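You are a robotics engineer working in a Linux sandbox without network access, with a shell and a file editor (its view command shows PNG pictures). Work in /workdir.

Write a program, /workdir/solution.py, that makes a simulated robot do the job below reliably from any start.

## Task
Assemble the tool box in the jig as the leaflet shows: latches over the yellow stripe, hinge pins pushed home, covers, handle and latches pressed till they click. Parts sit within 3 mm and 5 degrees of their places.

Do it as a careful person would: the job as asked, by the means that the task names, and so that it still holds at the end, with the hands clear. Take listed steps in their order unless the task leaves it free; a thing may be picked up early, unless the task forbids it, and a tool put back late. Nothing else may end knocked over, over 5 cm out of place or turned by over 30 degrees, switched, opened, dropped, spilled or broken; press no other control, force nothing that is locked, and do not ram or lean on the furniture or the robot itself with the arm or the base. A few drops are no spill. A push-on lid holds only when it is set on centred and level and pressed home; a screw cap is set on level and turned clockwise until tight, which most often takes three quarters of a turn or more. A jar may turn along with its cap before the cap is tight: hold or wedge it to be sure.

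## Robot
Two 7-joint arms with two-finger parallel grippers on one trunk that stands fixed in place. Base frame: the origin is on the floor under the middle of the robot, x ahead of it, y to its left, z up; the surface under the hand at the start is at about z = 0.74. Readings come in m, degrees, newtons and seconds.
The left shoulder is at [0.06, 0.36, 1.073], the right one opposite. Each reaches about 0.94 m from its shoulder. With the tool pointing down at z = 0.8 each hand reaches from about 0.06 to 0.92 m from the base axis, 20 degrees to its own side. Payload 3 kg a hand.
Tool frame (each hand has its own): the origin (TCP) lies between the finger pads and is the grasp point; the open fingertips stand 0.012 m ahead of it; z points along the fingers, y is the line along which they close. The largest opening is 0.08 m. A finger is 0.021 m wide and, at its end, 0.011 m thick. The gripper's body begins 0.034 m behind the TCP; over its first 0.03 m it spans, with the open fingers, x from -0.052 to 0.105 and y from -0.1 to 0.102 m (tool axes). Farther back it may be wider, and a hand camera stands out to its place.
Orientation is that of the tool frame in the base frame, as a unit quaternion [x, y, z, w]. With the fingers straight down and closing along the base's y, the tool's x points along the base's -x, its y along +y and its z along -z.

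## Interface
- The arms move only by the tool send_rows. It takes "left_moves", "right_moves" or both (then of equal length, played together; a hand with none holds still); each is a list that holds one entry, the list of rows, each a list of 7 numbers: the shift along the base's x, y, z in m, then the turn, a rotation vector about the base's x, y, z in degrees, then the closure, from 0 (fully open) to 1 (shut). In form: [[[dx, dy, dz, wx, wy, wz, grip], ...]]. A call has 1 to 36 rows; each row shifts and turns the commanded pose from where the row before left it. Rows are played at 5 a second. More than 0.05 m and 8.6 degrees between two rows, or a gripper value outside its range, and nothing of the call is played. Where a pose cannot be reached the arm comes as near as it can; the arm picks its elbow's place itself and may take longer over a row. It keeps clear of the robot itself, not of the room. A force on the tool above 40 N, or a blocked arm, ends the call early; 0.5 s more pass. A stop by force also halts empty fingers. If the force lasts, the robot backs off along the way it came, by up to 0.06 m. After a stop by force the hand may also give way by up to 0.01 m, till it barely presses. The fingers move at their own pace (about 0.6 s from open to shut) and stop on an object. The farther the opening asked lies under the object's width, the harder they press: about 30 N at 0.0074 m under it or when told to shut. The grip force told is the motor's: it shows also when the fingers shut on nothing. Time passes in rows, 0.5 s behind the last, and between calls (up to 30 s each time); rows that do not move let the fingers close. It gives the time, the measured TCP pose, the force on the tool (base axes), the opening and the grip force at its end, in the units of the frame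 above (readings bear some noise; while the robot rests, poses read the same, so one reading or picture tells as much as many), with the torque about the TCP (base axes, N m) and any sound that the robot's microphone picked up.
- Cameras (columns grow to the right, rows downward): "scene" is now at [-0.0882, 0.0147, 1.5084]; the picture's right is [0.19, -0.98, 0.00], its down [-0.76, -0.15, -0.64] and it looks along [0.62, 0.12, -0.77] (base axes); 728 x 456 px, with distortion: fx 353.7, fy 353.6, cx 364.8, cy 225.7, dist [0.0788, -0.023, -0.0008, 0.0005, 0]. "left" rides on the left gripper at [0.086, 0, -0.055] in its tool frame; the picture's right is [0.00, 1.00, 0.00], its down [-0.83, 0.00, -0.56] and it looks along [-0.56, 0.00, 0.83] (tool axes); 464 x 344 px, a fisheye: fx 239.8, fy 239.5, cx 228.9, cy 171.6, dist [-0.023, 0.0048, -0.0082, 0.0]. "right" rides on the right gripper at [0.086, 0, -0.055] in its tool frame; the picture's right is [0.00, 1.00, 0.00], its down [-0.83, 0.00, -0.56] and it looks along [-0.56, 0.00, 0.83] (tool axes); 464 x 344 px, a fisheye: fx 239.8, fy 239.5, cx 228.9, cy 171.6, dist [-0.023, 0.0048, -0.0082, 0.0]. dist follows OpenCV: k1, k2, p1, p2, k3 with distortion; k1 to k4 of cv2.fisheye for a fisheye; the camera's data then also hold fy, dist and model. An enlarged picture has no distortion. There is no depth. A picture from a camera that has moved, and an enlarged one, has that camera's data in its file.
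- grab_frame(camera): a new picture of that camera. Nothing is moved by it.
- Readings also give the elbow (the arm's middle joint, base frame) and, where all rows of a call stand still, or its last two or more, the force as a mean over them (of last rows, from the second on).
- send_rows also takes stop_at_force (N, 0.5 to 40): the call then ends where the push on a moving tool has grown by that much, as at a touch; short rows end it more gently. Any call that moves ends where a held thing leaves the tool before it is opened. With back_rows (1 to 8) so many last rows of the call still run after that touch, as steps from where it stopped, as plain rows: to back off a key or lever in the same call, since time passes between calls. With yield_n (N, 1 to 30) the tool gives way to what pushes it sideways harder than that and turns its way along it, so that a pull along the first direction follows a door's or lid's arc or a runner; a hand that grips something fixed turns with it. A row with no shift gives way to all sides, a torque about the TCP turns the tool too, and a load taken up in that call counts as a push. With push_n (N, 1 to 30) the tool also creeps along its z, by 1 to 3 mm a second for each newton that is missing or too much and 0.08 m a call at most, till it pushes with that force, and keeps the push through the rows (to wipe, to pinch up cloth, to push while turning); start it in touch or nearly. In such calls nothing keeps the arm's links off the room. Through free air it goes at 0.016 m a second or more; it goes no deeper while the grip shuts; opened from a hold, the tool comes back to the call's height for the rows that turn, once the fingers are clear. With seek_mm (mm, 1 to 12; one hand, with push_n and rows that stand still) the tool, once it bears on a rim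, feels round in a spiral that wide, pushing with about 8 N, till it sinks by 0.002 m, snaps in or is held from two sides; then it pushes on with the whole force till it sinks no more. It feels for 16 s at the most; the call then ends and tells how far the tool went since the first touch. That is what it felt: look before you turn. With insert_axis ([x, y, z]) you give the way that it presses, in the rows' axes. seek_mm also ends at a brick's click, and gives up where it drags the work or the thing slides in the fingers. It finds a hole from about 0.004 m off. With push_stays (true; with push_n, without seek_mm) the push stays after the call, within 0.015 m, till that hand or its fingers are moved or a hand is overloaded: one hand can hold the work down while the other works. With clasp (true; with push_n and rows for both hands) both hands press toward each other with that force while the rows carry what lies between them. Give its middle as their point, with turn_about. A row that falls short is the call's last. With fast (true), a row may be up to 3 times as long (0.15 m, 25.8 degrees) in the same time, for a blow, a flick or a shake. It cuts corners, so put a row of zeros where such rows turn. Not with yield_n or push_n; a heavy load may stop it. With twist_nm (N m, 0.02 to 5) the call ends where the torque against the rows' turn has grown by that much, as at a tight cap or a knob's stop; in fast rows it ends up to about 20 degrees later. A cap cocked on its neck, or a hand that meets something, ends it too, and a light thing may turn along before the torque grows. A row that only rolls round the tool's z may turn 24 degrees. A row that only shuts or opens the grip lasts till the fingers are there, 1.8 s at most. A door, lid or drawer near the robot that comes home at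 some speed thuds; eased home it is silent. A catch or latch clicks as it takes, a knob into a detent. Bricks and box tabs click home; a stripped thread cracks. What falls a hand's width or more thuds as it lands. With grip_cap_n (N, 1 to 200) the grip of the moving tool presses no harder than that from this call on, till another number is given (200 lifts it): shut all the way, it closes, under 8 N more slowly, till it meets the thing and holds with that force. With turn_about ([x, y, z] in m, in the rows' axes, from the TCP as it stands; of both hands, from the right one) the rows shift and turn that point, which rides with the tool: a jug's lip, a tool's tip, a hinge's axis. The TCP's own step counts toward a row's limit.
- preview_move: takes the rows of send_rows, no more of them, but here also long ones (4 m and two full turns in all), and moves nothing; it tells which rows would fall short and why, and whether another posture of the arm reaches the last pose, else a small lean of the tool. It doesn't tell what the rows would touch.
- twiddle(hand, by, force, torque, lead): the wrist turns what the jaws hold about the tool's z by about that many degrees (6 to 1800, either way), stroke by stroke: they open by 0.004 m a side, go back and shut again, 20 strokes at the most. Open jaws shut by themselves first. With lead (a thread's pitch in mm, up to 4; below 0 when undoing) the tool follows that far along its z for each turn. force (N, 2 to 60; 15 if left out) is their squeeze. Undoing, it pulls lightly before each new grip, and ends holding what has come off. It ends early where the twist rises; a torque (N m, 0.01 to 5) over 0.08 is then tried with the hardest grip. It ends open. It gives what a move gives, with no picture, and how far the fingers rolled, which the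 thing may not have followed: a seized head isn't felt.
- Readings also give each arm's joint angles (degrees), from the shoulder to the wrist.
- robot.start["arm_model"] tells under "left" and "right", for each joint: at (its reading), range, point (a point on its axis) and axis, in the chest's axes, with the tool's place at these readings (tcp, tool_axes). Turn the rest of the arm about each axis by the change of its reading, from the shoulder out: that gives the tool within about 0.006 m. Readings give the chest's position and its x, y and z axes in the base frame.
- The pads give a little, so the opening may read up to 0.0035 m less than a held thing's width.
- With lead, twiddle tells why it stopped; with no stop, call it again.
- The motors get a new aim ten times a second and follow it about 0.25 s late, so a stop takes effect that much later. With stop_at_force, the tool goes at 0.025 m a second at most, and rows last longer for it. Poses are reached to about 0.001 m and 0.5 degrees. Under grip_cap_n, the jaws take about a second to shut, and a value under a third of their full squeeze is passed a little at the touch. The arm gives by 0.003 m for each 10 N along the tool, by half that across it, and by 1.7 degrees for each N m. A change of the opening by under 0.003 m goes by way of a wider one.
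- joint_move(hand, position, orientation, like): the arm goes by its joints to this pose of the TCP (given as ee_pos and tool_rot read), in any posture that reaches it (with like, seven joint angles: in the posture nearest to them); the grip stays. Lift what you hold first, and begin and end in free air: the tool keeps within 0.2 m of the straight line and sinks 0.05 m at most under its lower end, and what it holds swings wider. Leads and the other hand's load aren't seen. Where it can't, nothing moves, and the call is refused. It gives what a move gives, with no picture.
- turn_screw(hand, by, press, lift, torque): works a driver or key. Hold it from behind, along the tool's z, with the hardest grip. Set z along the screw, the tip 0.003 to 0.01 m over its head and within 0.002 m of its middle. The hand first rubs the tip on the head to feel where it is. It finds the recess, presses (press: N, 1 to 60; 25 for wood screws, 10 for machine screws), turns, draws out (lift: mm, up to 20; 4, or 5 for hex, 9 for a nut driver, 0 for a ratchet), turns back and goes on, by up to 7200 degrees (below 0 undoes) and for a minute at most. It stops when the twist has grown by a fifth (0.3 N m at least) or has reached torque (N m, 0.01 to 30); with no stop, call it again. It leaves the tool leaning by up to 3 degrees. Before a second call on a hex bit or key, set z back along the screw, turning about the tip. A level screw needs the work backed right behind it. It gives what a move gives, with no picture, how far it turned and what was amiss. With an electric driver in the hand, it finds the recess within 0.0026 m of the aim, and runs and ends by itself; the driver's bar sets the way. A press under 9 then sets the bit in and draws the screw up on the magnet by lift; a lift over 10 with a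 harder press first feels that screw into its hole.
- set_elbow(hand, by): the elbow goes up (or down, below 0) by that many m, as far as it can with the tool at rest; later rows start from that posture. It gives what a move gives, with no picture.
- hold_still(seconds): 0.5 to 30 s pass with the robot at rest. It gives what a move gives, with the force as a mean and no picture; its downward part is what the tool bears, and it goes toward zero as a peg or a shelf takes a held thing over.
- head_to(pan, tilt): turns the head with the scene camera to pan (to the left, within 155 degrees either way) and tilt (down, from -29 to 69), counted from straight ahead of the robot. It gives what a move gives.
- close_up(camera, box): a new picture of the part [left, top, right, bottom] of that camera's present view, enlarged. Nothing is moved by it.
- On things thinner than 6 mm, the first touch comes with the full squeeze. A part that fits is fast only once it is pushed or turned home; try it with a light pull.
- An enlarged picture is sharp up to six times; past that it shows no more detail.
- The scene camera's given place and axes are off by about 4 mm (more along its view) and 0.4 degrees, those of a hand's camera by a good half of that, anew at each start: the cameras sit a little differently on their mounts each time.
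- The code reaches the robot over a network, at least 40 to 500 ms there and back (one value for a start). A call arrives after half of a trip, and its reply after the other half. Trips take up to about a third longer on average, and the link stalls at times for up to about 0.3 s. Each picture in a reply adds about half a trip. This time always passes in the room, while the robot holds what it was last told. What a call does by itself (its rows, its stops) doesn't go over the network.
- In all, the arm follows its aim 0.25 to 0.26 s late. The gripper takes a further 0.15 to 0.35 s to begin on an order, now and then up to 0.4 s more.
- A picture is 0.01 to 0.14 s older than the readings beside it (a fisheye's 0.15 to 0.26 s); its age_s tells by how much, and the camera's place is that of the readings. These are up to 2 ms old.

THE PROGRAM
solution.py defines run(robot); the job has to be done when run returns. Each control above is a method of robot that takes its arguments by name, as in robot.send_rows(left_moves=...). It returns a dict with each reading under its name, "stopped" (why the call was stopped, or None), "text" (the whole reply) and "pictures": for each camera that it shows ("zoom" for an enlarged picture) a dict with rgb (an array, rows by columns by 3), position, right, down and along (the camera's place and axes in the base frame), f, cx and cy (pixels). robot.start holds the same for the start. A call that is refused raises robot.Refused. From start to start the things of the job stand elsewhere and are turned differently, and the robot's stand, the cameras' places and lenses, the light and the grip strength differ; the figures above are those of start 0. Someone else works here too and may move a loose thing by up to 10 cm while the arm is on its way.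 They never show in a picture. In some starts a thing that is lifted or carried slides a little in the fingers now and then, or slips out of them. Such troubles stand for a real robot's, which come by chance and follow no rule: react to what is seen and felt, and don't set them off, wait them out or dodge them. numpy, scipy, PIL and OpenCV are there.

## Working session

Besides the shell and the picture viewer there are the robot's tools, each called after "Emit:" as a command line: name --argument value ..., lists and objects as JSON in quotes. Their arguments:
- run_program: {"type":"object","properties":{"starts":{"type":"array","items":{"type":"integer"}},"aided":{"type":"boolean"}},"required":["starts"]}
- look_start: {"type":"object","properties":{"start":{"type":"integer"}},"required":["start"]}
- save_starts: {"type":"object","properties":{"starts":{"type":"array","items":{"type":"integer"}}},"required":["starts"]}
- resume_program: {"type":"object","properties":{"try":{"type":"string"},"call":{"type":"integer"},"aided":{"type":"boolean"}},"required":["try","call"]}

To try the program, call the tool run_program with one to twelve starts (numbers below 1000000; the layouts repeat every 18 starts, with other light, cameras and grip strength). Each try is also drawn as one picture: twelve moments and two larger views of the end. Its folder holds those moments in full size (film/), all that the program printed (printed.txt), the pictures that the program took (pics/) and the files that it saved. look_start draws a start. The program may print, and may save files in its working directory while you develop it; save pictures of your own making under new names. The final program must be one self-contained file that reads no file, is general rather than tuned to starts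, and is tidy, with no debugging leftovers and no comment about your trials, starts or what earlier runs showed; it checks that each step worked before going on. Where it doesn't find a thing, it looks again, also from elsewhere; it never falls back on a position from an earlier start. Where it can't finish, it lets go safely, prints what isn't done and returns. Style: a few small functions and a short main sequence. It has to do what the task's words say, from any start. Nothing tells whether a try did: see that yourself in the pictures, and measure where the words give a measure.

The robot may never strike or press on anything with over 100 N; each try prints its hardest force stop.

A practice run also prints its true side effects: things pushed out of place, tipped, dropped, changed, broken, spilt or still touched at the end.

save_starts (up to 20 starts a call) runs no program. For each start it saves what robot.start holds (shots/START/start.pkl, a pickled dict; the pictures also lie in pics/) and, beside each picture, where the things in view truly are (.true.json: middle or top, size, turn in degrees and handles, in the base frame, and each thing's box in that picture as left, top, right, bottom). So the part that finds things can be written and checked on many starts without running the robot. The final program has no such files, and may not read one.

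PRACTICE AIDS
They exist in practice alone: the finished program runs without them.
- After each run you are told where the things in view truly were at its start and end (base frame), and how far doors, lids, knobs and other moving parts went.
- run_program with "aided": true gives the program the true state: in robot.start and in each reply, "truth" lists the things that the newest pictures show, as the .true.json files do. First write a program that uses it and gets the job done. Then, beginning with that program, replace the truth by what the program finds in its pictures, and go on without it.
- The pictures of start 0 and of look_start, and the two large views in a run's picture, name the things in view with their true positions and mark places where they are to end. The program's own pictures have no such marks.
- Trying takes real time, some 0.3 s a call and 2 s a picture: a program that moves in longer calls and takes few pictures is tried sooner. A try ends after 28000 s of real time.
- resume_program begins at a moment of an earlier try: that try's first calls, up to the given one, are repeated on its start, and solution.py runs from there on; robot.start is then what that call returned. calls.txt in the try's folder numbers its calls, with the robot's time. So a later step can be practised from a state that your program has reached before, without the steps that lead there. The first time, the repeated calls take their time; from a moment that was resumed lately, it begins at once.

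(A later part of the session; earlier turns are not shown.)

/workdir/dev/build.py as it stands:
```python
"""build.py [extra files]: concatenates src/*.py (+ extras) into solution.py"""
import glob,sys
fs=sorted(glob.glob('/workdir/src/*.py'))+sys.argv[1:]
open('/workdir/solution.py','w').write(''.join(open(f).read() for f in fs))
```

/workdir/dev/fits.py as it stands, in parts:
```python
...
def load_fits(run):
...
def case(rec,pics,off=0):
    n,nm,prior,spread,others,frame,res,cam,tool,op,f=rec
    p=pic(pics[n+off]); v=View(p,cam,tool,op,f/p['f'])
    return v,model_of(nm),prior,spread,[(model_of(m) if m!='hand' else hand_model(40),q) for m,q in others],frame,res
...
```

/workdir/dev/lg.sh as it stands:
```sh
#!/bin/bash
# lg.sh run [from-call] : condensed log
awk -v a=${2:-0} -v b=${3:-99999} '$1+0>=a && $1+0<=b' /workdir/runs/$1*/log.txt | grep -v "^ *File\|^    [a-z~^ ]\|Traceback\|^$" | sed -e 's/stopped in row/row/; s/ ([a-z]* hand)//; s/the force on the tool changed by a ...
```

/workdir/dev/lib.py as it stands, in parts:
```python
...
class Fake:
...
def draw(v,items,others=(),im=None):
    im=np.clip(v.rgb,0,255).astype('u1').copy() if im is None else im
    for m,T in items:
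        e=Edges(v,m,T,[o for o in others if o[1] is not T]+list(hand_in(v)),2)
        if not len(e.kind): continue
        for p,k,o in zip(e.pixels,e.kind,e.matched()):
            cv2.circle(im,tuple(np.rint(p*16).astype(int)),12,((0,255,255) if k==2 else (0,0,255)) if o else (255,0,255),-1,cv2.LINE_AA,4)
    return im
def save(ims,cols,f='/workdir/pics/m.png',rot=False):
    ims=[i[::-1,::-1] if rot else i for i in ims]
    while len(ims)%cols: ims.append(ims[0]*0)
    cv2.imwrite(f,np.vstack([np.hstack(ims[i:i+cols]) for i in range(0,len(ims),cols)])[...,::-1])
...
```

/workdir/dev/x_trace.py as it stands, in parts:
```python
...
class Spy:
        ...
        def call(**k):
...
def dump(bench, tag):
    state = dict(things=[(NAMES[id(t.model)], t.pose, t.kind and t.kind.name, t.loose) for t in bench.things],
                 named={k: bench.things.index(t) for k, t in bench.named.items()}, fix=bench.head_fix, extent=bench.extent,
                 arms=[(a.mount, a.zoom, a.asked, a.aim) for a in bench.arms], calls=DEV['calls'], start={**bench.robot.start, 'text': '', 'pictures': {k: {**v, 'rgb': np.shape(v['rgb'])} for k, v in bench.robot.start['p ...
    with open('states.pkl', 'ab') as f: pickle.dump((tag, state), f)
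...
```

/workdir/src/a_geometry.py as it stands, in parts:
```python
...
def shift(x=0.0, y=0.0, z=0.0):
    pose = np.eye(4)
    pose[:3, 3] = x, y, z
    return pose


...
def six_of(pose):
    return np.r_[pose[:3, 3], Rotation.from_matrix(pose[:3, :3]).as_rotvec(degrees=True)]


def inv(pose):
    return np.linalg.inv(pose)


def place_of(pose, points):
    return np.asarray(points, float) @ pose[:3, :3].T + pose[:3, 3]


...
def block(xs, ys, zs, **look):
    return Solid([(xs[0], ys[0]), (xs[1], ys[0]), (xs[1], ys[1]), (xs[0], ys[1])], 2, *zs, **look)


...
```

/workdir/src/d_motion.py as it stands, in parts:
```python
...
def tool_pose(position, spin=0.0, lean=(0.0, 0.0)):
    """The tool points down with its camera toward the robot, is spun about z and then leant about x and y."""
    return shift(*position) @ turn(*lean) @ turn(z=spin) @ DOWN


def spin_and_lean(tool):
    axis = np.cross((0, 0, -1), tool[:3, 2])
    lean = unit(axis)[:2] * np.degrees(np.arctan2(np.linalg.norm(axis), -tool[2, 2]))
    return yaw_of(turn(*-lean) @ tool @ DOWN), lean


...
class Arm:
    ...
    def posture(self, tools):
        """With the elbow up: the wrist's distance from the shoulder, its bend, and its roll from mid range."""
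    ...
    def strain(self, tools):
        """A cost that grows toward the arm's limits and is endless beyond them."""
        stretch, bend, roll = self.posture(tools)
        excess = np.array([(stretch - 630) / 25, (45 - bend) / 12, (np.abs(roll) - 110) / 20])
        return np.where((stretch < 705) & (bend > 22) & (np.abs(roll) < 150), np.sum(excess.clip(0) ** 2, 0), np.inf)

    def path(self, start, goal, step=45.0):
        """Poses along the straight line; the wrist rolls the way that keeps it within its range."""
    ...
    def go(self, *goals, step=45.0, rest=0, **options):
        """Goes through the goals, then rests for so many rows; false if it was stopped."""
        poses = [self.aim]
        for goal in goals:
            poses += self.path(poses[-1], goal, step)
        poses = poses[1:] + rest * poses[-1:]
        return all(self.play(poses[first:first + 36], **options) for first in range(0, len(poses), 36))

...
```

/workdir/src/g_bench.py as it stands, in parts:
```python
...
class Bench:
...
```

View /workdir/runs/016_start7/film.png

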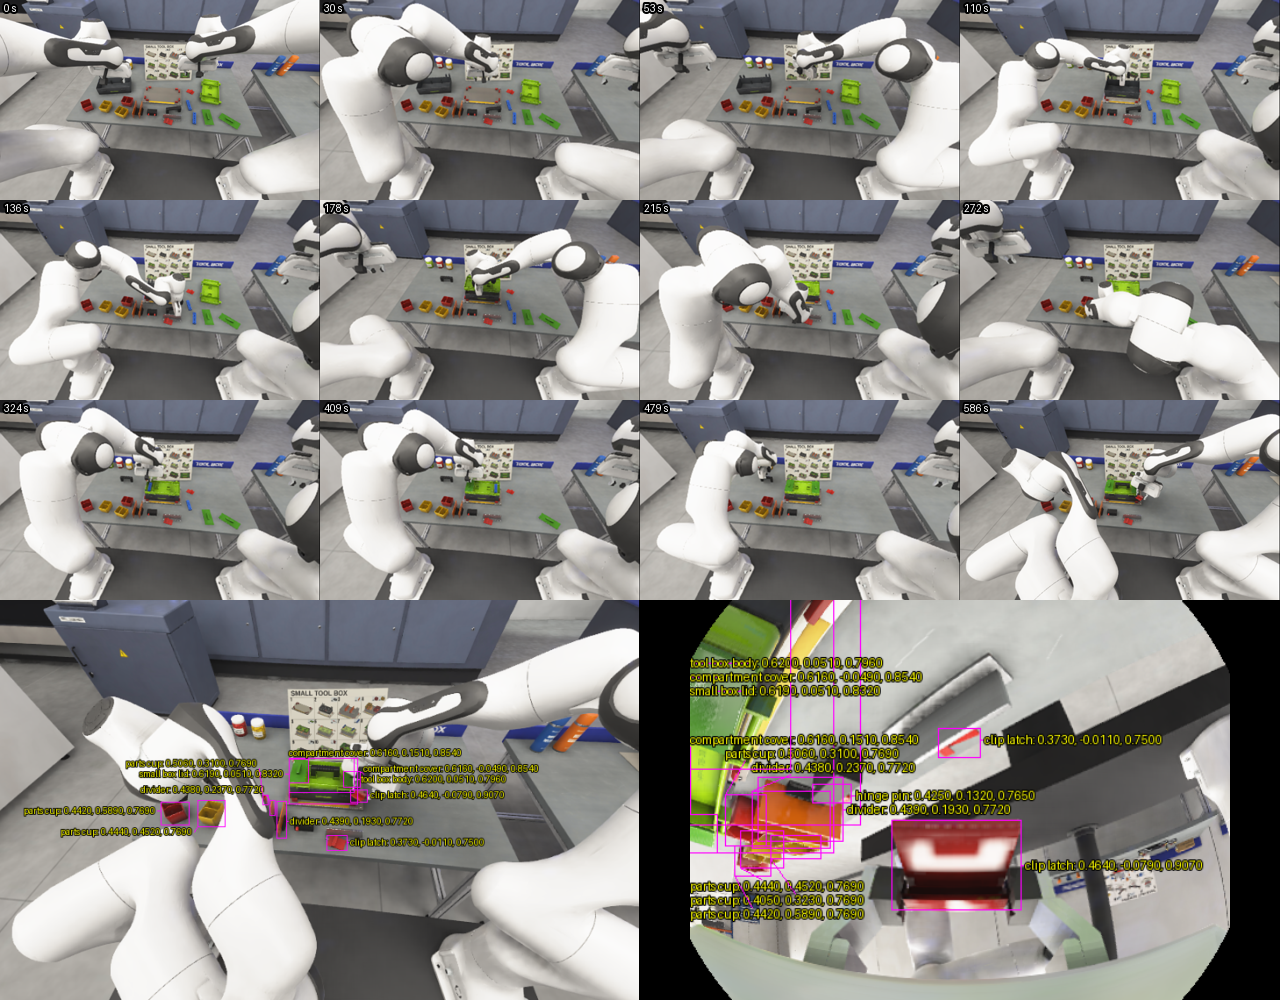

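```bash
cd /workdir && W=190 dev/lg.sh 016_start5 40 | grep -v "fit JIG\|before ver"; W=190 dev/lg.sh 016_start3 24; W=250 dev/lg.sh 016_start4 24 | grep -i "pin\|TROUB\|!\|=== \|let go\|hand_over" | tail -42
```

```text
 42 127.1 fit DIVIDER pic 42 d [0.7 0.2 -0.1 -0.1 0.1 0] q 0.89 0.48 mid [488.5 187.4 771.9] yaw -90.0
 42 127.1 pick DIVIDER@[489 187 772] Hold(right c0.0 w3 at [489 187 795] spin 0 lean [-0 0] post [612 43 -97])
 46 133.0 closed 2.1 of 3 F [-0.5 0.2 -0.6]
 47 134.3 insert Hold(right c0.2 w3 at [665 43 807] spin 0 lean [-0 -0] post [642 48 -79]) BODY@[669 -0 796] [-43 0 4 0 0 0]
 50 138.8 fit DIVIDER pic 50 d [1 0.2 -0.4 0.1 -1.1 0.2] q 0.80 0.64 mid [666.5 43 859] yaw -90.0
 50 138.8 fit BODY pic 50 d [-0.1 -0.7 -0 -0 0 -0.1] q 0.62 0.45 mid [668.3 -0.1 796.5] yaw -90.2
 53 146.1 ! right row 19: TOUCH [] at [666.9 43.2 809] F [0.7, -0.5, 1.9] w 2.1
 53 146.1 let go [-43.3 0 6.9 0.4 -0.1 -0] F [0.7 -0.5 1.9]
 57 150.3 fit DIVIDER pic 57 d [-0.2 -1.2 -1.4 -0.4 -0.5 -0.1] q 0.90 0.08 mid [663.6 43.5 785.5] yaw -90.2
 57 150.3 === assemble divider [43 0 4] real 190
 59 154.0 fit DIVIDER pic 59 d [0.1 -0 -0.2 -0.1 0.1 0.1] q 0.88 0.52 mid [488.5 143.3 771.8] yaw -90.0
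 59 154.0 pick DIVIDER@[489 143 772] Hold(right c0.3 w3 at [489 143 795] spin 0 lean [-0 0] post [578 38 -95])
 62 158.9 closed 2.0 of 3 F [0.1 -0.3 0.7]
 63 160.2 insert Hold(right c0.1 w3 at [664 -43 807] spin 0 lean [-0 0] post [597 42 -73]) BODY@[668 -0 796] [43 0 4 0 0 0]
 66 164.6 fit DIVIDER pic 66 d [0.5 0.3 -0.7 0.1 -0.4 0.1] q 0.89 0.55 mid [663.9 -42.6 861] yaw -90.3
 66 164.6 fit BODY pic 66 d [0.2 0.5 0.1 -0 0 0.1] q 0.61 0.43 mid [668.9 -0.3 796.6] yaw -90.0
 68 170.7 let go [42.9 0.6 4.8 0.2 0 -0.1] F [-1.6 -0.3 5.2]
 72 175.1 fit DIVIDER pic 72 d [-0.3 -0.5 -0.2 -0.2 -0.1 0.1] q 0.65 0.00 mid [665 -42.6 784.6] yaw -89.9
 72 175.1 === assemble yellow cup [-87 31 4] real 216
 75 183.5 fit yellow pic 75 d [1.8 1.9 0 -0 0 0.7] q 0.00 0.27 mid [539.1 534.4 769.2] yaw 79.7
 75 183.5 TROUBLE the yellow cup is not where it was
 77 187.7 === assemble yellow cup [-87 -31 4] real 229
 80 191.6 fit yellow pic 80 d [3.8 5.6 0 -0 0 -0.4] q 0.06 0.20 mid [541.1 538.2 769.2] yaw 78.6
 80 191.6 TROUBLE the yellow cup is not where it was
 82 195.8 === assemble red cup [87 31 4] real 238
 85 200.6 fit red pic 85 d [0.1 0.5 -0.2 -0 -0 0.1] q 0.91 0.96 mid [566.5 291.2 768.9] yaw 90.9
 85 200.6 pick red@[566 291 769] Hold(left c0.4 w2 at [569 291 795] spin 0 lean [-0 12] post [474 40 51])
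 90 207.4 closed 1.8 of 2.5 F [-0.7 -0.7 -0.1]
 91 208.6 insert Hold(left c1.6 w2 at [693 -87 811] spin 179 lean [-0 -12] post [658 41 -91]) BODY@[669 -0 797] [87 31 4 0 0 0]
 92 214.8 ! left ['left hand out of reach, approached as far as the arm can: row 27 (row 27: joint 1 at its end (1 is at the shoulder); short by 0.012 m and 6.0 degrees)'] at [675.1 -33.9 91
 93 215.7 ! left ['left hand out of reach, approached as far as the arm can: row 1 (row 1: joint 1 at its end (1 is at the shoulder); short by 0.007 m and 3.0 degrees)'] at [675.4 -33.8 914.
 94 215.7 fit red pic 94 d [-0 0.2 -0.1 0.2 0.5 0.1] q 0.85 0.79 mid [677 -35.1 888.6] yaw -65.2
 94 215.7 fit BODY pic 94 d [0 -0.6 -0 0 0 0.1] q 0.47 0.53 mid [668.2 -0.3 796.5] yaw -90.0
 95 217.5 ! left ['left hand out of reach, approached as far as the arm can: row 1 (row 1: joint 1 at its end (1 is at the shoulder); short by 0.005 m and 2.0 degrees)'] at [675.6 -33.6 914.
 96 218.4 ! left ['left hand out of reach, approached as far as the arm can: row 1 (row 1: joint 1 at its end (1 is at the shoulder); short by 0.005 m and 2.0 degrees)'] at [675.7 -34.6 913.
 97 219.3 ! left ['left hand out of reach, approached as far as the arm can: row 1 (row 1: joint 1 at its end (1 is at the shoulder); short by 0.005 m and 2.0 degrees)'] at [675.9 -34.4 913.
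 98 220.4 ! left ['left hand out of reach, approached as far as the arm can: row 2 (row 2: joint 1 at its end (1 is at the shoulder); short by 0.003 m and 1.0 degrees)'] at [676.4 -34.6 910.
 99 221.3 ! left ['left hand out of reach, approached as far as the arm can: row 1 (row 1: joint 1 at its end (1 is at the shoulder); short by 0.007 m and 3.0 degrees)'] at [676.4 -34.4 910.
100 221.3 fit red pic 100 d [0.1 -0 -0.1 -0 -0 -0] q 0.88 0.76 mid [678.2 -35.8 885.3] yaw -66.7
100 221.3 fit BODY pic 100 d [0.1 -0.3 0 -0 0 0.2] q 0.47 0.63 mid [668 -0.4 796.6] yaw -89.8
101 223.0 ! left ['left hand out of reach, approached as far as the arm can: row 1 (row 1: joint 1 at its end (1 is at the shoulder); short by 0.004 m and 2.0 degrees)'] at [676.3 -34.5 910.
102 223.9 ! left ['left hand out of reach, approached as far as the arm can: row 1 (row 1: joint 1 at its end (1 is at the shoulder); short by 0.005 m and 2.0 degrees)'] at [677.7 -34.7 909.
103 224.8 ! left ['left hand out of reach, approached as far as the arm can: row 1 (row 1: joint 1 at its end (1 is at the shoulder); short by 0.004 m and 2.0 degrees)'] at [678.6 -34.5 909.
104 227.3 ! left ['left hand out of reach, approached as far as the arm can: row 9 (row 9: joint 1 at its end (1 is at the shoulder); short by 0.003 m and 1.0 degrees)'] at [684.3 -32.7 894.
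105 228.2 ! left ['left hand out of reach, approached as far as the arm can: row 1 (row 1: joint 1 at its end (1 is at the shoulder); short by 0.008 m and 3.0 degrees)'] at [684.5 -32.5 894.
106 228.2 fit red pic 106 d [0.1 0 -0.1 0.1 0.1 -0.1] q 0.82 0.71 mid [686.6 -33.6 869.4] yaw -69.7
106 228.2 fit BODY pic 106 d [-0.3 0.1 -0 0 0 -0] q 0.38 0.63 mid [668 -0.1 796.5] yaw -89.8
107 229.9 ! left ['left hand out of reach, approached as far as the arm can: row 1 (row 1: joint 1 at its end (1 is at the shoulder); short by 0.004 m and 2.0 degrees)'] at [685.4 -32.9 894.
108 230.7 ! left ['left hand out of reach, approached as far as the arm can: row 1 (row 1: joint 1 at its end (1 is at the shoulder); short by 0.004 m and 2.0 degrees)'] at [685.6 -32.5 894.
109 231.6 ! left ['left hand out of reach, approached as far as the arm can: row 1 (row 1: joint 1 at its end (1 is at the shoulder); short by 0.004 m and 1.0 degrees)'] at [685.7 -32.3 893.
109 231.6 TROUBLE the red cup does not go in
111 234.5 ! left ['left hand out of reach, approached as far as the arm can: row 5 (row 5: joint 1 at its end (1 is at the shoulder); short by 0.005 m and 0.0 degrees)'] at [685.8 -30.9 929.
112 236.4 === assemble red cup [87 -31 4] real 285
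115 245.1 fit red pic 115 d [0.5 1.5 -0.1 0 0 -0.1] q 0.93 0.95 mid [539.8 423.1 769.1] yaw 88.1
115 245.1 pick red@[540 423 769] Hold(left c0.6 w2 at [542 423 795] spin -1 lean [0 12] post [447 37 39])
118 250.1 closed 1.4 of 2.5 F [0.3 0.6 -0.6]
119 251.4 insert Hold(left c1.1 w2 at [631 -87 811] spin -179 lean [0 -12] post [610 34 -85]) BODY@[668 -0 797] [87 -31 4 0 0 0]
120 258.0 ! left ['left hand out of reach, approached as far as the arm can: row 29 (row 29: joint 1 at its end (1 is at the shoulder); short by 0.02 m and 7.0 degrees)'] at [627.6 -66.4 911
121 258.9 ! left ['left hand out of reach, approached as far as the arm can: row 1 (row 1: joint 1 at its end (1 is at the shoulder); short by 0.006 m and 1.0 degrees)'] at [627.8 -67 912] F
122 258.9 fit red pic 122 d [1.2 0.4 1.8 -1 3.6 -0.4] q 0.52 0.36 mid [633.8 -68 885.1] yaw -82.8
122 258.9 fit BODY pic 122 d [1.4 -0.1 0 -0 -0 0] q 0.82 0.62 mid [667.9 -1.5 796.6] yaw -89.8
123 260.6 ! left ['left hand out of reach, approached as far as the arm can: row 1 (row 1: joint 1 at its end (1 is at the shoulder); short by 0.004 m and 1.0 degrees)'] at [627.6 -67 910.5]
124 261.7 ! left ['left hand out of reach, approached as far as the arm can: row 2 (row 2: joint 1 at its end (1 is at the shoulder); short by 0.004 m and 0.0 degrees)'] at [628 -66 906.7] F
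125 262.5 ! left ['left hand out of reach, approached as far as the arm can: row 1 (row 1: joint 1 at its end (1 is at the shoulder); short by 0.008 m and 2.0 degrees)'] at [628 -66.1 906.7]
126 262.5 fit red pic 126 d [0.1 0 0.1 0.5 -0.2 0] q 0.53 0.25 mid [634 -66.9 879.6] yaw -82.7
126 262.5 fit BODY pic 126 d [0.2 0 0 0 -0 -0.1] q 0.82 0.67 mid [667.9 -1.7 796.6] yaw -89.9
127 264.2 ! left ['left hand out of reach, approached as far as the arm can: row 1 (row 1: joint 1 at its end (1 is at the shoulder); short by 0.004 m and 1.0 degrees)'] at [628 -66.2 906.8]
128 265.3 ! left ['left hand out of reach, approached as far as the arm can: row 2 (row 2: joint 1 at its end (1 is at the shoulder); short by 0.005 m and 0.0 degrees)'] at [628.8 -65.5 902.
129 266.2 ! left ['left hand out of reach, approached as far as the arm can: row 1 (row 1: joint 1 at its end (1 is at the shoulder); short by 0.006 m and 2.0 degrees)'] at [629.8 -65.4 902.
130 266.2 fit red pic 130 d [-1.6 -0.2 1.6 1.2 0.8 0.6] q 0.56 0.32 mid [634.7 -65.6 873.6] yaw -83.5
130 266.2 fit BODY pic 130 d [0.1 0.1 0 0 -0 -0.1] q 0.83 0.61 mid [668 -1.8 796.6] yaw -89.9
131 267.8 ! left ['left hand out of reach, approached as far as the arm can: row 1 (row 1: joint 1 at its end (1 is at the shoulder); short by 0.005 m and 1.0 degrees)'] at [629.5 -65.4 902.
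132 268.9 ! left ['left hand out of reach, approached as far as the arm can: row 2 (row 2: joint 1 at its end (1 is at the shoulder); short by 0.005 m and 1.0 degrees)'] at [630.5 -64.3 898.
132 268.9 TROUBLE the red cup does not go in
134 271.8 ! left ['left hand out of reach, approached as far as the arm can: row 5 (row 5: joint 1 at its end (1 is at the shoulder); short by 0.008 m and 0.0 degrees)'] at [631.7 -63.6 931.
135 273.7 set_aside HANDLE@[520 -109 764]
137 279.0 ! left ['left hand out of reach, approached as far as the arm can: row 5 (row 5: joint 1 at its end (1 is at the shoulder); short by 0.007 m and 3.0 degrees)'] at [606.1 -71.4 916.
138 279.0 fit HANDLE pic 138 d [-0.9 -0.5 0.1 -0.1 -0.1 0] q 0.88 0.38 mid [518.7 -109.9 764.6] yaw 106.3
139 281.5 ! left ['left hand out of reach, approached as far as the arm can: row 3 (row 3: joint 1 at its end (1 is at the shoulder); short by 0.012 m and 7.0 degrees)'] at [600.4 -72.8 913.
140 281.5 fit HANDLE pic 140 d [0.1 -0.3 0.1 -0 -0.1 0] q 0.83 0.42 mid [518.7 -110.2 764.7] yaw 106.3
141 283.7 ! left ['left hand out of reach, approached as far as the arm can: row 2 (row 2: joint 1 at its end (1 is at the shoulder); short by 0.004 m and 2.0 degrees)'] at [596 -74.4 910.6]
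142 283.7 fit HANDLE pic 142 d [0.1 -0.3 0.1 -0.1 -0.1 0.1] q 0.82 0.49 mid [518.9 -110.5 764.8] yaw 106.5
143 286.0 ! left ['left hand out of reach, approached as far as the arm can: row 2 (row 2: joint 1 at its end (1 is at the shoulder); short by 0.005 m and 3.0 degrees)'] at [592.9 -74.5 907.
144 286.0 fit HANDLE pic 144 d [0.3 0.4 0 -0 -0 0] q 0.75 0.51 mid [519.1 -110.1 764.8] yaw 106.5
144 286.0 pick HANDLE@[519 -110 765] Hold(left c2.6 w21 at [519 -110 790] spin -73 lean [-0 -0] post [573 37 17])
145 287.8 ! left ['left hand out of reach, approached as far as the arm can: row 3 (row 3: joint 1 at its end (1 is at the shoulder); short by 0.006 m and 2.0 degrees)'] at [587.3 -76.7 899.
146 289.4 ! left ['left hand out of reach, approached as far as the arm can: row 4 (row 4: joint 1 at its end (1 is at the shoulder); short by 0.007 m and 2.0 degrees)'] at [580.7 -78.1 888.
147 290.7 ! left ['left hand out of reach, approached as far as the arm can: row 3 (row 3: joint 1 at its end (1 is at the shoulder); short by 0.007 m and 2.0 degrees)'] at [577.3 -78.7 882.
148 291.8 ! left ['left hand out of reach, approached as far as the arm can: row 2 (row 2: joint 1 at its end (1 is at the shoulder); short by 0.006 m and 2.0 degrees)'] at [575.7 -79.2 877.
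149 293.0 closed 0.0 of 21.2 F [-0.3 -0.4 0.5]
149 293.0 TROUBLE the fingers did not close on the handle
151 296.9 === assemble pin [-125 74.2 80.8] real 350
154 306.1 fit PIN pic 154 d [-0.3 -0 0 0 0 0.3] q 0.87 0.50 mid [475.3 38.2 765.8] yaw 0.3
154 306.1 pick PIN@[475 38 766] Hold(left c4.9 w11 at [452 37 772] spin 0 lean [10 0] post [455 30 99])
156 311.8 ! left row 8: TOUCH [] at [452.2 37.3 773.4] F [-0.3, -0.1, 0.6] w 23.1
161 316.6 closed 9.7 of 11 F [-2.6 2 7.4]
162 319.2 insert Hold(left c0.3 w11 at [738 140 839] spin -89 lean [-0 0] post [626 49 -27]) BODY@[668 -2 797] [-125 74 81 0 0 0]
165 325.8 fit PIN pic 165 d [0.8 0.1 -0.1 -0.1 -2.1 -0.4] q 0.88 0.64 mid [738.3 161 832.5] yaw -89.5
165 325.8 fit BODY pic 165 d [-0.1 0.5 -0 -0 -0 -0.2] q 0.29 0.70 mid [668.5 -1.7 796.6] yaw -90.2
170 333.0 let go [-130.9 74.4 80.6 0.1 0 -0.3] F [0.2 -0.4 0.8]
172 335.6 push_home PIN@[739 117 833] [739 123 833 -0 0 -90]
177 343.1 ! left row 10: TOUCH [] at [740.1 146.4 843.6] F [-0.4, 3.0, 1.5] w 0.0
180 345.6 fit PIN pic 180 d [-0.6 0.6 -0.2 -0 -0.1 -0.1] q 0.87 0.71 mid [739.7 110.5 832.7] yaw -90.3
180 345.6 === assemble pin [125 74.2 80.8] real 394
183 356.7 fit PIN pic 183 d [-0.3 -0.1 0 -0 0 -0.7] q 0.80 0.50 mid [475.3 82.2 765.8] yaw -0.7
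183 356.7 pick PIN@[475 82 766] Hold(right c3.6 w11 at [452 84 772] spin 0 lean [-10 0] post [540 40 -103])
185 361.0 ! right row 6: TOUCH [] at [453.8 83.3 791.1] F [0.4, -0.1, 0.7] w 23.1
185 361.0 TROUBLE the fingers met something beside the pin
187 364.8 END real 407
 24 63.8 calibrated [([2.94, 1.26, -2.47, 0.27, 0.17, -0.01], np.float64(0.9986)), ([0.03, 1.7, 1.06, -0.03, 0.19, -0.06], np.float64(0.9992))] [715.01, 0.12, 752.25, 0.01, -0.02, -89.94]
 24 63.8 set_aside HOLDER@[599 57 747]
 26 99.9 fit HOLDER pic 26 d [-0.7 -0.5 -0 -0 0 0.1] q 0.96 0.64 mid [598.5 56.9 747] yaw -2.4
 26 99.9 pick HOLDER@[599 57 747] Hold(left c3.9 w22 at [599 57 757] spin -92 lean [-0 0] post [541 30 -18])
 28 106.4 ! left row 11: TOUCH [] at [599 57 764.1] F [-0.1, -1.0, 0.4] w 33.5
 28 106.4 TROUBLE the fingers met something beside the holder
 30 110.8 END real 139
112 270.5 ! right row 9: TOUCH [] at [396.7 -11.7 765] F [0.5, -0.1, 0.9] w 22.8
115 274.0 ! right ["right hand out of reach, approached as far as the arm can: row 5 (row 5: the arm would meet the robot's body; short by 0.003 m and 0.0 degrees)"] at [373.4 -11 763.8] F [1.1, -1.3, 1.8] w 9.5
115 274.0 insert Hold(right c6.3 w11 at [689 -198 830] spin -90 lean [36 -0] post [562 47 -102]) BODY@[619 -51 796] [125 74 81 0 0 180]
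116 275.3 ! right row 4: the held thing left the tool [] at [370.3 -12.4 834.2] F [-0.7, -0.1, 1.1] w 0.0
116 275.3 TROUBLE the pin has slipped out of the fingers
119 280.1 === assemble holder [-100.8 0 7.5] real 327
122 291.6 pick HOLDER@[626 280 747] Hold(left c0.2 w22 at [629 280 759] spin 0 lean [-0 12] post [539 43 51])
126 298.6 insert Hold(left c4.7 w22 at [618 50 850] spin 0 lean [0 12] post [590 57 68]) LID@[618 -51 833] [-101 0 8 0 0 0]
133 308.4 let go [-101.6 0.6 80.4 -0.2 0.1 0.3] F [-0.7 -1.2 1]
141 318.4 ! left row 10: TOUCH [] at [618.7 50.1 853.7] F [0.2, 0.3, 3.1] w 0.0
144 320.6 === assemble holder [100.8 0 7.5] real 366
146 325.6 pick HOLDER@[357 -261 747] Hold(left c1.2 w22 at [358 -264 759] spin -70 lean [11 4] post [655 60 40])
150 332.4 insert Hold(left c4.9 w22 at [612 -151 850] spin 179 lean [-0 -12] post [635 42 -82]) LID@[617 -50 833] [101 0 8 0 0 0]
155 342.3 let go [100.2 -0.5 79.3 0.1 -0.1 -0.2] F [-0.2 0.4 0.7]
162 351.7 ! left row 9: TOUCH [] at [612.9 -150.7 853.9] F [0.1, -0.9, 0.4] w 0.0
165 354.0 === assemble cover [-100.6 0 27] real 399
168 365.5 pick COVER@[454 -359 750] Hold(right c3.0 w12 at [457 -359 763] spin -3 lean [1 12] post [364 25 -47])
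175 374.4 insert Hold(right c0.5 w12 at [618 51 867] spin 0 lean [0 12] post [641 65 -76]) LID@[617 -50 833] [-101 0 27 0 0 0]
181 383.9 ! right ['heard: snap'] at [619.5 50.9 866.1] F [-2.6, -3.4, 6.8] w 10.9
181 383.9 let go [-100.6 0.2 91.1 -0.1 -0.2 -0.1] F [-2.6 -3.4 6.8]
188 393.7 ! right row 7: TOUCH [] at [618.2 51.1 878] F [-1.8, -0.7, 2.7] w 0.0
191 396.1 === assemble cover [100.6 0 27] real 437
193 401.4 pick COVER@[502 -517 751] Hold(right c1.4 w12 at [502 -522 765] spin -96 lean [24 -2] post [438 36 -79])
197 408.1 insert Hold(right c0.9 w12 at [619 -151 868] spin 0 lean [0 24] post [596 72 -60]) LID@[617 -51 833] [101 0 27 0 0 0]
203 418.4 ! right ['heard: snap'] at [619.1 -149.6 867.4] F [-3.0, -1.1, 8.7] w 11.1
203 418.4 let go [99.8 -0.2 91.4 -0.2 -0.3 -0.2] F [-3 -1.1 8.7]
210 427.2 ! right row 7: TOUCH [] at [619.9 -149.8 879.4] F [0.5, 0.5, 3.1] w 0.0
213 429.4 === assemble handle [0 0 7.5] real 472
216 438.6 pick HANDLE@[746 205 764] Hold(left c0.0 w21 at [746 205 784] spin -59 lean [-0 0] post [621 43 -2])
224 448.0 insert Hold(left c0.0 w21 at [615 -49 868] spin -90 lean [-0 0] post [602 48 -9]) LID@[618 -49 833] [0 0 8 0 0 0]
231 458.0 ! left row 6: TOUCH ['heard: snap'] at [615.8 -48.6 870.2] F [0.5, -0.9, 0.0] w 21.5
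231 458.0 let go [-0.4 0.6 74.7 -0.1 0.1 -0.4] F [0.5 -0.9 0]
240 468.3 ! left row 8: TOUCH [] at [614.9 -49.1 888.4] F [-0.7, 1.0, 1.2] w 0.2
243 470.6 === assemble latch [-75.2 -79.7 46.7] real 517
245 478.3 pick LATCH@[438 -106 747] Hold(left c2.3 w13 at [439 -113 759] spin -8 lean [2 12] post [561 43 77])
248 486.5 ! left row 10: TOUCH [] at [438.9 -112.8 759.5] F [0.2, 0.8, 0.2] w 25.1
250 488.9 set_down Hold(left c2.5 w13 at [701 190 759] spin -60 lean [10 6] post [615 50 9])
253 495.8 ! left row 9: TOUCH [] at [699 191.1 758.6] F [0.3, 0.2, 0.7] w 10.8
253 495.8 let go [-231 63.1 -9.4 88 23.8 23.4] F [0.3 0.2 0.7]
257 504.5 pick LATCH@[704 197 747] Hold(left c0.2 w40 at [705 198 756] spin -150 lean [-6 11] post [619 51 -100])
261 513.4 hand_over left 40 Way(Hold(right c4.5 w4 at [538 26 864] spin 89 lean [-0 0] post [527 40 6]) meet [440 60 910 64 -37 -52])
264 520.6 ! right ['right hand out of reach, approached as far as the arm can: row 12 (row 12: joint 2, 4 at its end (1 is at the shoulder); short by 0.013 m and 3.0 degrees)'] at [358.9 -294.8 1057.7] F [0.6, 0.5, 0.5] w 15.9
```

```bash
cd /workdir && python - <<'EOF'
exec(open('dev/lib.py').read())
s=Fake(0).start
for h in ('left','right'):
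    m=s['arm_model'][h]
    for k,v in m.items(): print(h,k,np.array(v).round(3).tolist())
print([k for k in s])
print(s['text'][-1500:])
EOF
grep -a "out of reach" runs/016_start5/log.txt | head -2 | cut -c1-600
```

```text
left at [-1.73, -13.49, 1.28, 137.26, 0.36, 56.22, -0.69]
left range [[-164.0, 164.0], [-99.0, 99.0], [-164.0, 164.0], [6.0, 174.0], [-164.0, 164.0], [-33.0, 179.0], [-209.0, 119.0]]
left point [[0.06, 0.36, 0.0], [0.06, 0.36, 0.0], [-0.014, 0.358, 0.307], [0.066, 0.358, 0.326], [0.432, 0.362, 0.182], [0.432, 0.362, 0.182], [0.52, 0.363, 0.075]]
left axis [[0.0, 0.0, -1.0], [-0.03, 1.0, 0.0], [0.233, 0.007, -0.972], [-0.008, 1.0, 0.005], [-0.831, -0.01, 0.556], [-0.012, 1.0, 0.0], [-0.0, 0.0, 1.0]]
 92  214.8    ! left  ['left hand out of reach, approached as far as the arm can: row 27 (row 27: joint 1 at its end (1 is at the shoulder); short by 0.012 m and 6.0 degrees)'] at [675.1 -33.9 914.8] F [0.8, 0.3, -0.2] w 1.8
 93  215.7    ! left  ['left hand out of reach, approached as far as the arm can: row 1 (row 1: joint 1 at its end (1 is at the shoulder); short by 0.007 m and 3.0 degrees)'] at [675.4 -33.8 914.1] F [0.1, 0.2, 0.2] w 1.8Traceback (most recent call last):
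  File "<stdin>", line 5, in <module>
numpy._core._exceptions._UFuncOutputCastingError: Cannot cast ufunc 'multiply' output from dtype('float64') to dtype('bool') with casting rule 'same_kind'
```

View /workdir/runs/016_start5/film.png

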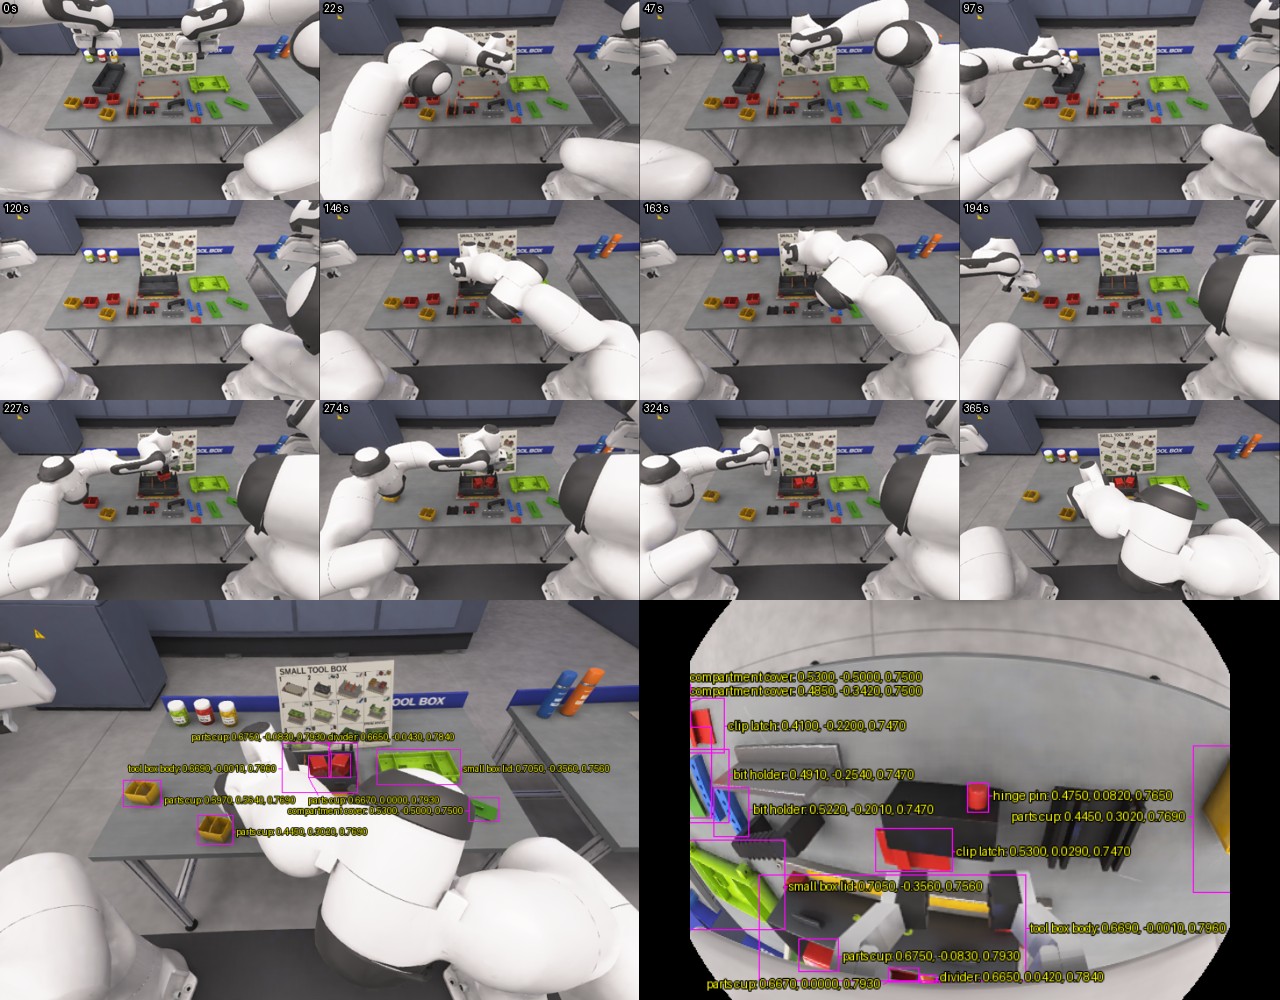

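```bash
cd /workdir && python - <<'EOF'
exec(open('dev/lib.py').read())
s=Fake(0).start
m=s['arm_model']['right']
for k in ('at','range','axis'): print(k,m[k])
EOF
cat > /tmp/v.py <<'EOF'
import sys
A=sys.argv; sys.argv=A[:1]
exec(open('/workdir/dev/fits.py').read().split("if __name__")[0])
ims=[]
for a in A[2:]:
    run,n=a.split(':')[:2]; recs,pics,_=load_fits(run); im=cv2.imread(pics[int(n)])[...,::-1].copy()
    if len(a.split(':'))>2:
        for r in {r[1]:r for r in recs if r[0]==int(n)}.values():
            v,m,prior,sp,oth,fr,res=case(r,pics); im=draw(v,[(m,res)],oth,im)
    ims.append(im)
save(ims,int(A[1]),rot=True)
EOF
cp /tmp/v.py dev/v.py; python dev/v.py 3 016_start7:73 016_start7:103 016_start5:183 016_start7:84 016_start7:100 016_start5:180
```

```text
at [14.67, 18.08, 5.09, 99.57, -1.78, 62.42, 20.32]
range [[-164.0, 164.0], [-99.0, 99.0], [-164.0, 164.0], [6.0, 174.0], [-164.0, 164.0], [-33.0, 179.0], [-209.0, 119.0]]
axis [[0.0, 0.0, 1.0], [-0.2532, 0.9674, 0.0], [0.3002, 0.0786, 0.9506], [-0.3337, 0.9423, 0.0275], [0.8312, 0.3079, -0.4629], [-0.3474, 0.9377, 0.0], [0.0, 0.0, -1.0]]
```

View /workdir/pics/m.png

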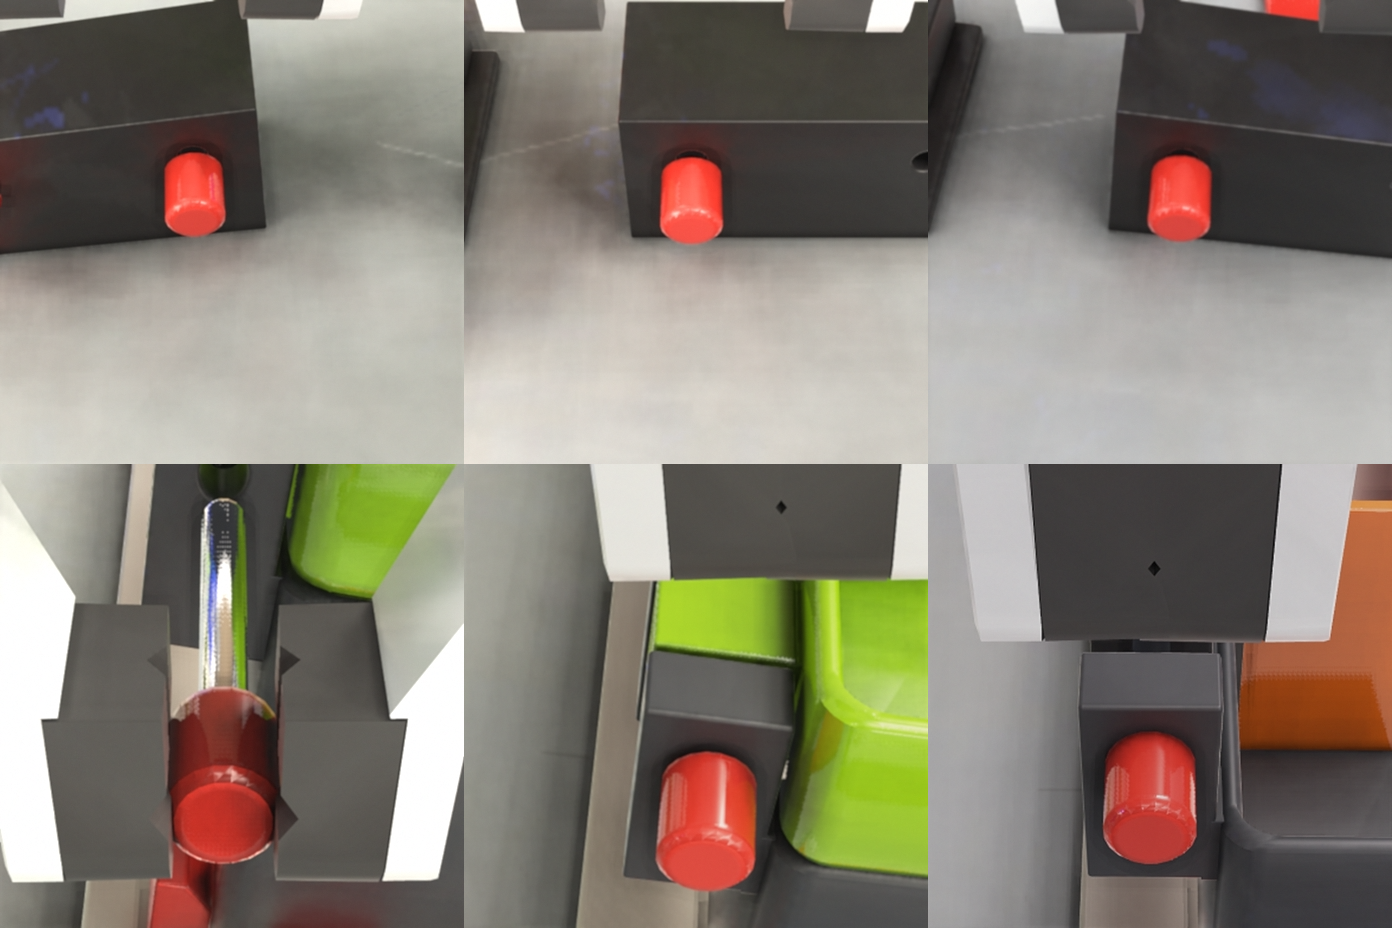

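```bash
cd /workdir
cat > dev/x_reach.py <<'EOF'


def run(robot):
    import pickle
    np.set_printoptions(precision=0, suppress=True, linewidth=200)
    b = Bench(robot); rng = np.random.default_rng(int(abs(robot.start['left_ee_pos'][0]) * 1e4))
    f = open('log.txt', 'w'); out = []
    def rows_of(r, poses):
        poses = np.array([r.aim, *poses]); steps = np.diff(np.round(poses[:, :3, 3], 1), axis=0) / 1000
        return [[*map(float, s), *map(float, six_of(a @ inv(b_))[3:]), 0.0] for s, b_, a in zip(steps, poses, poses[1:])]
    for r in b.arms: r.go(r.home)
    for r in b.arms:
        r.go(tool_pose((560, r.side * 250, 950), 0))
        n = 0
        while n < 110:
            a = rng.uniform(0, 2 * np.pi); lean = rng.choice([0, 12, 24, 36, 48, 56]) * np.array([np.cos(a), np.sin(a)])
            goal = tool_pose((rng.uniform(310, 620), r.side * rng.uniform(-250, 600), rng.choice([755, 800, 900, 950])), rng.uniform(-180, 180), lean)
            st, bend, roll = r.posture(goal); piv = place_of(goal, (0, 0, -207))
            if abs(roll) > 150 or st > 720 or (st > 400 and bend > 30 and np.hypot(*piv[:2]) > 380): continue
            n += 1
            p = robot.preview_move(**{r.name + '_moves': [rows_of(r, r.path(r.aim, goal))[:36]]})
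            out.append((r.name, goal, p['text']))
        n = 0
        while n < 22:
            if n % 2: goal = tool_pose((rng.uniform(550, 700), rng.uniform(-150, 150), 920), rng.choice([0, 90, 180, -90]), (0, rng.choice([0, -12, 12])))
            else:
                a = rng.uniform(0, 2 * np.pi)
                goal = tool_pose((rng.uniform(350, 600), r.side * rng.uniform(100, 600), 870), rng.uniform(-180, 180), rng.choice([0, 12, 24]) * np.array([np.cos(a), np.sin(a)]))
            if r.strain(goal) > 4: continue
            n += 1
            if n % 5 == 0:
                r.go(r.home); print('home', r.reply[r.name + '_joint angles'], file=f)
            try: r.go(goal, rest=2)
            except Exception as e: print(e, file=f)
            print(r.name, goal[:3, 3], np.hstack(spin_and_lean(goal)), np.array(r.posture(goal)), np.array(r.reply[r.name + '_joint angles']), 'OUT' * ('out of reach' in r.reply['text']), file=f)
        for k in range(2):
            q = np.array(r.reply[r.name + '_joint angles']); t = r.reply['t']
            like = [q[0] + q[2] + 60 * (1 - k), abs(q[1]), -60 * (1 - k), q[3], 0, q[5], q[6]]
            try:
                r.reply = robot.joint_move(hand=r.name, position=r.reply[r.name + '_ee_pos'], orientation=r.reply[r.name + '_tool_rot'], like=[float(v) for v in like])
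                print('joint_move', np.array(like), np.array(r.reply[r.name + '_joint angles']), r.reply['t'] - t, six_of(inv(r.aim) @ r.tool).round(1).tolist(), r.reply['stopped'], file=f)
                r.go(shift(z=10) @ r.aim, step=3); print('   then', np.array(r.reply[r.name + '_joint angles']), six_of(inv(r.aim) @ r.tool).round(1).tolist(), file=f)
            except Exception as e: print(e, file=f)
        r.go(r.home)
    pickle.dump(out, open('reach.pkl', 'wb'))
    for pan in (-90, 90):
        robot.head_to(pan=pan, tilt=30); robot.grab_frame(camera='scene')
EOF
python dev/build.py dev/x_reach.py
```

```text
(no output)
```

Emit:
run_program --starts '[3,5]'

```text
start 3: the program ran to its end; ended at 412 s after 292 calls; force stops 0; side effects: none; picture: runs/017_start3/film.png
truly, at the start (base frame, m): tool box body middle [0.747, 0.329, 0.784], turned -88.0 degrees; small box lid middle [0.927, -0.348, 0.756], turned 137.0 degrees; divider middle [0.538, 0.187, 0.772], turned -90.0 degrees; divider middle [0.538, 0.143, 0.772], turned -90.0 degrees; parts cup middle [0.493, 0.503, 0.769], turned -119.0 degrees; parts cup middle [0.498, 0.264, 0.769], turned 16.0 degrees; parts cup middle [0.594, 0.446, 0.769], turned 2.0 degrees; parts cup middle [0.612, 0.3, 0.769], turned -99.0 degrees; hinge pin middle [0.525, 0.082, 0.765], turned -90.0 degrees; bit holder middle [0.598, 0.057, 0.747], turned -2.0 degrees; hinge pin middle [0.525, 0.038, 0.765], turned -90.0 degrees; bit holder middle [0.623, -0.217, 0.747], turned 28.0 degrees; compartment cover middle [0.582, -0.345, 0.75], turned -89.0 degrees; clip latch middle [0.578, -0.05, 0.747], turned -123.0 degrees; compartment cover middle [0.542, -0.526, 0.75], turned -11.0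 degrees; clip latch middle [0.573, -0.133, 0.747], turned 90.0 degrees
truly, at the end (base frame, m): tool box body middle [0.747, 0.329, 0.784], turned -88.0 degrees; small box lid middle [0.927, -0.348, 0.756], turned 137.0 degrees; divider middle [0.538, 0.187, 0.772], turned -90.0 degrees; divider middle [0.538, 0.143, 0.772], turned -90.0 degrees; parts cup middle [0.493, 0.503, 0.769], turned -119.0 degrees; parts cup middle [0.498, 0.264, 0.769], turned 16.0 degrees; parts cup middle [0.594, 0.446, 0.769], turned 2.0 degrees; parts cup middle [0.612, 0.3, 0.769], turned -99.0 degrees; hinge pin middle [0.525, 0.082, 0.765], turned -90.0 degrees; bit holder middle [0.598, 0.057, 0.747], turned -2.0 degrees; hinge pin middle [0.525, 0.038, 0.765], turned -90.0 degrees; bit holder middle [0.623, -0.217, 0.747], turned 28.0 degrees; compartment cover middle [0.582, -0.345, 0.75], turned -89.0 degrees; clip latch middle [0.578, -0.05, 0.747], turned -123.0 degrees; compartment cover middle [0.542, -0.526, 0.75], turned -11.0 degrees; clip latch middle [0.573, -0.133, 0.747], turned 90.0 degrees

start 5: the program ran to its end; ended at 299 s after 292 calls; force stops 0; side effects: none; picture: runs/017_start5/film.png
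truly, at the start (base frame, m): tool box body middle [0.76, 0.347, 0.784], turned 169.0 degrees; small box lid middle [0.705, -0.356, 0.756], turned 92.0 degrees; divider middle [0.488, 0.187, 0.772], turned -90.0 degrees; divider middle [0.488, 0.143, 0.772], turned -90.0 degrees; parts cup middle [0.538, 0.534, 0.769], turned -101.0 degrees; parts cup middle [0.445, 0.302, 0.769], turned -104.0 degrees; parts cup middle [0.54, 0.423, 0.769], turned -92.0 degrees; parts cup middle [0.567, 0.291, 0.769], turned -89.0 degrees; hinge pin middle [0.475, 0.082, 0.765], turned -90.0 degrees; bit holder middle [0.522, -0.201, 0.747], turned -86.0 degrees; hinge pin middle [0.475, 0.038, 0.765], turned -90.0 degrees; bit holder middle [0.491, -0.254, 0.747], turned -90.0 degrees; compartment cover middle [0.485, -0.342, 0.75], turned -81.0 degrees; clip latch middle [0.53, 0.029, 0.747], turned 3.0 degrees; compartment cover middle [0.53, -0.5, 0.75], turned -35.0 degrees; clip latch middle [0.41, -0.22, 0.747], turned -5.0 degrees
truly, at the end (base frame, m): tool box body middle [0.76, 0.347, 0.784], turned 169.0 degrees; small box lid middle [0.705, -0.356, 0.756], turned 92.0 degrees; divider middle [0.488, 0.187, 0.772], turned -90.0 degrees; divider middle [0.488, 0.143, 0.772], turned -90.0 degrees; parts cup middle [0.538, 0.534, 0.769], turned -101.0 degrees; parts cup middle [0.445, 0.302, 0.769], turned -104.0 degrees; parts cup middle [0.54, 0.423, 0.769], turned -92.0 degrees; parts cup middle [0.567, 0.291, 0.769], turned -89.0 degrees; hinge pin middle [0.475, 0.082, 0.765], turned -90.0 degrees; bit holder middle [0.522, -0.201, 0.747], turned -86.0 degrees; hinge pin middle [0.475, 0.038, 0.765], turned -90.0 degrees; bit holder middle [0.491, -0.254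, 0.747], turned -90.0 degrees; compartment cover middle [0.485, -0.342, 0.75], turned -81.0 degrees; clip latch middle [0.53, 0.029, 0.747], turned 3.0 degrees; compartment cover middle [0.53, -0.5, 0.75], turned -35.0 degrees; clip latch middle [0.41, -0.22, 0.747], turned -5.0 degrees
```

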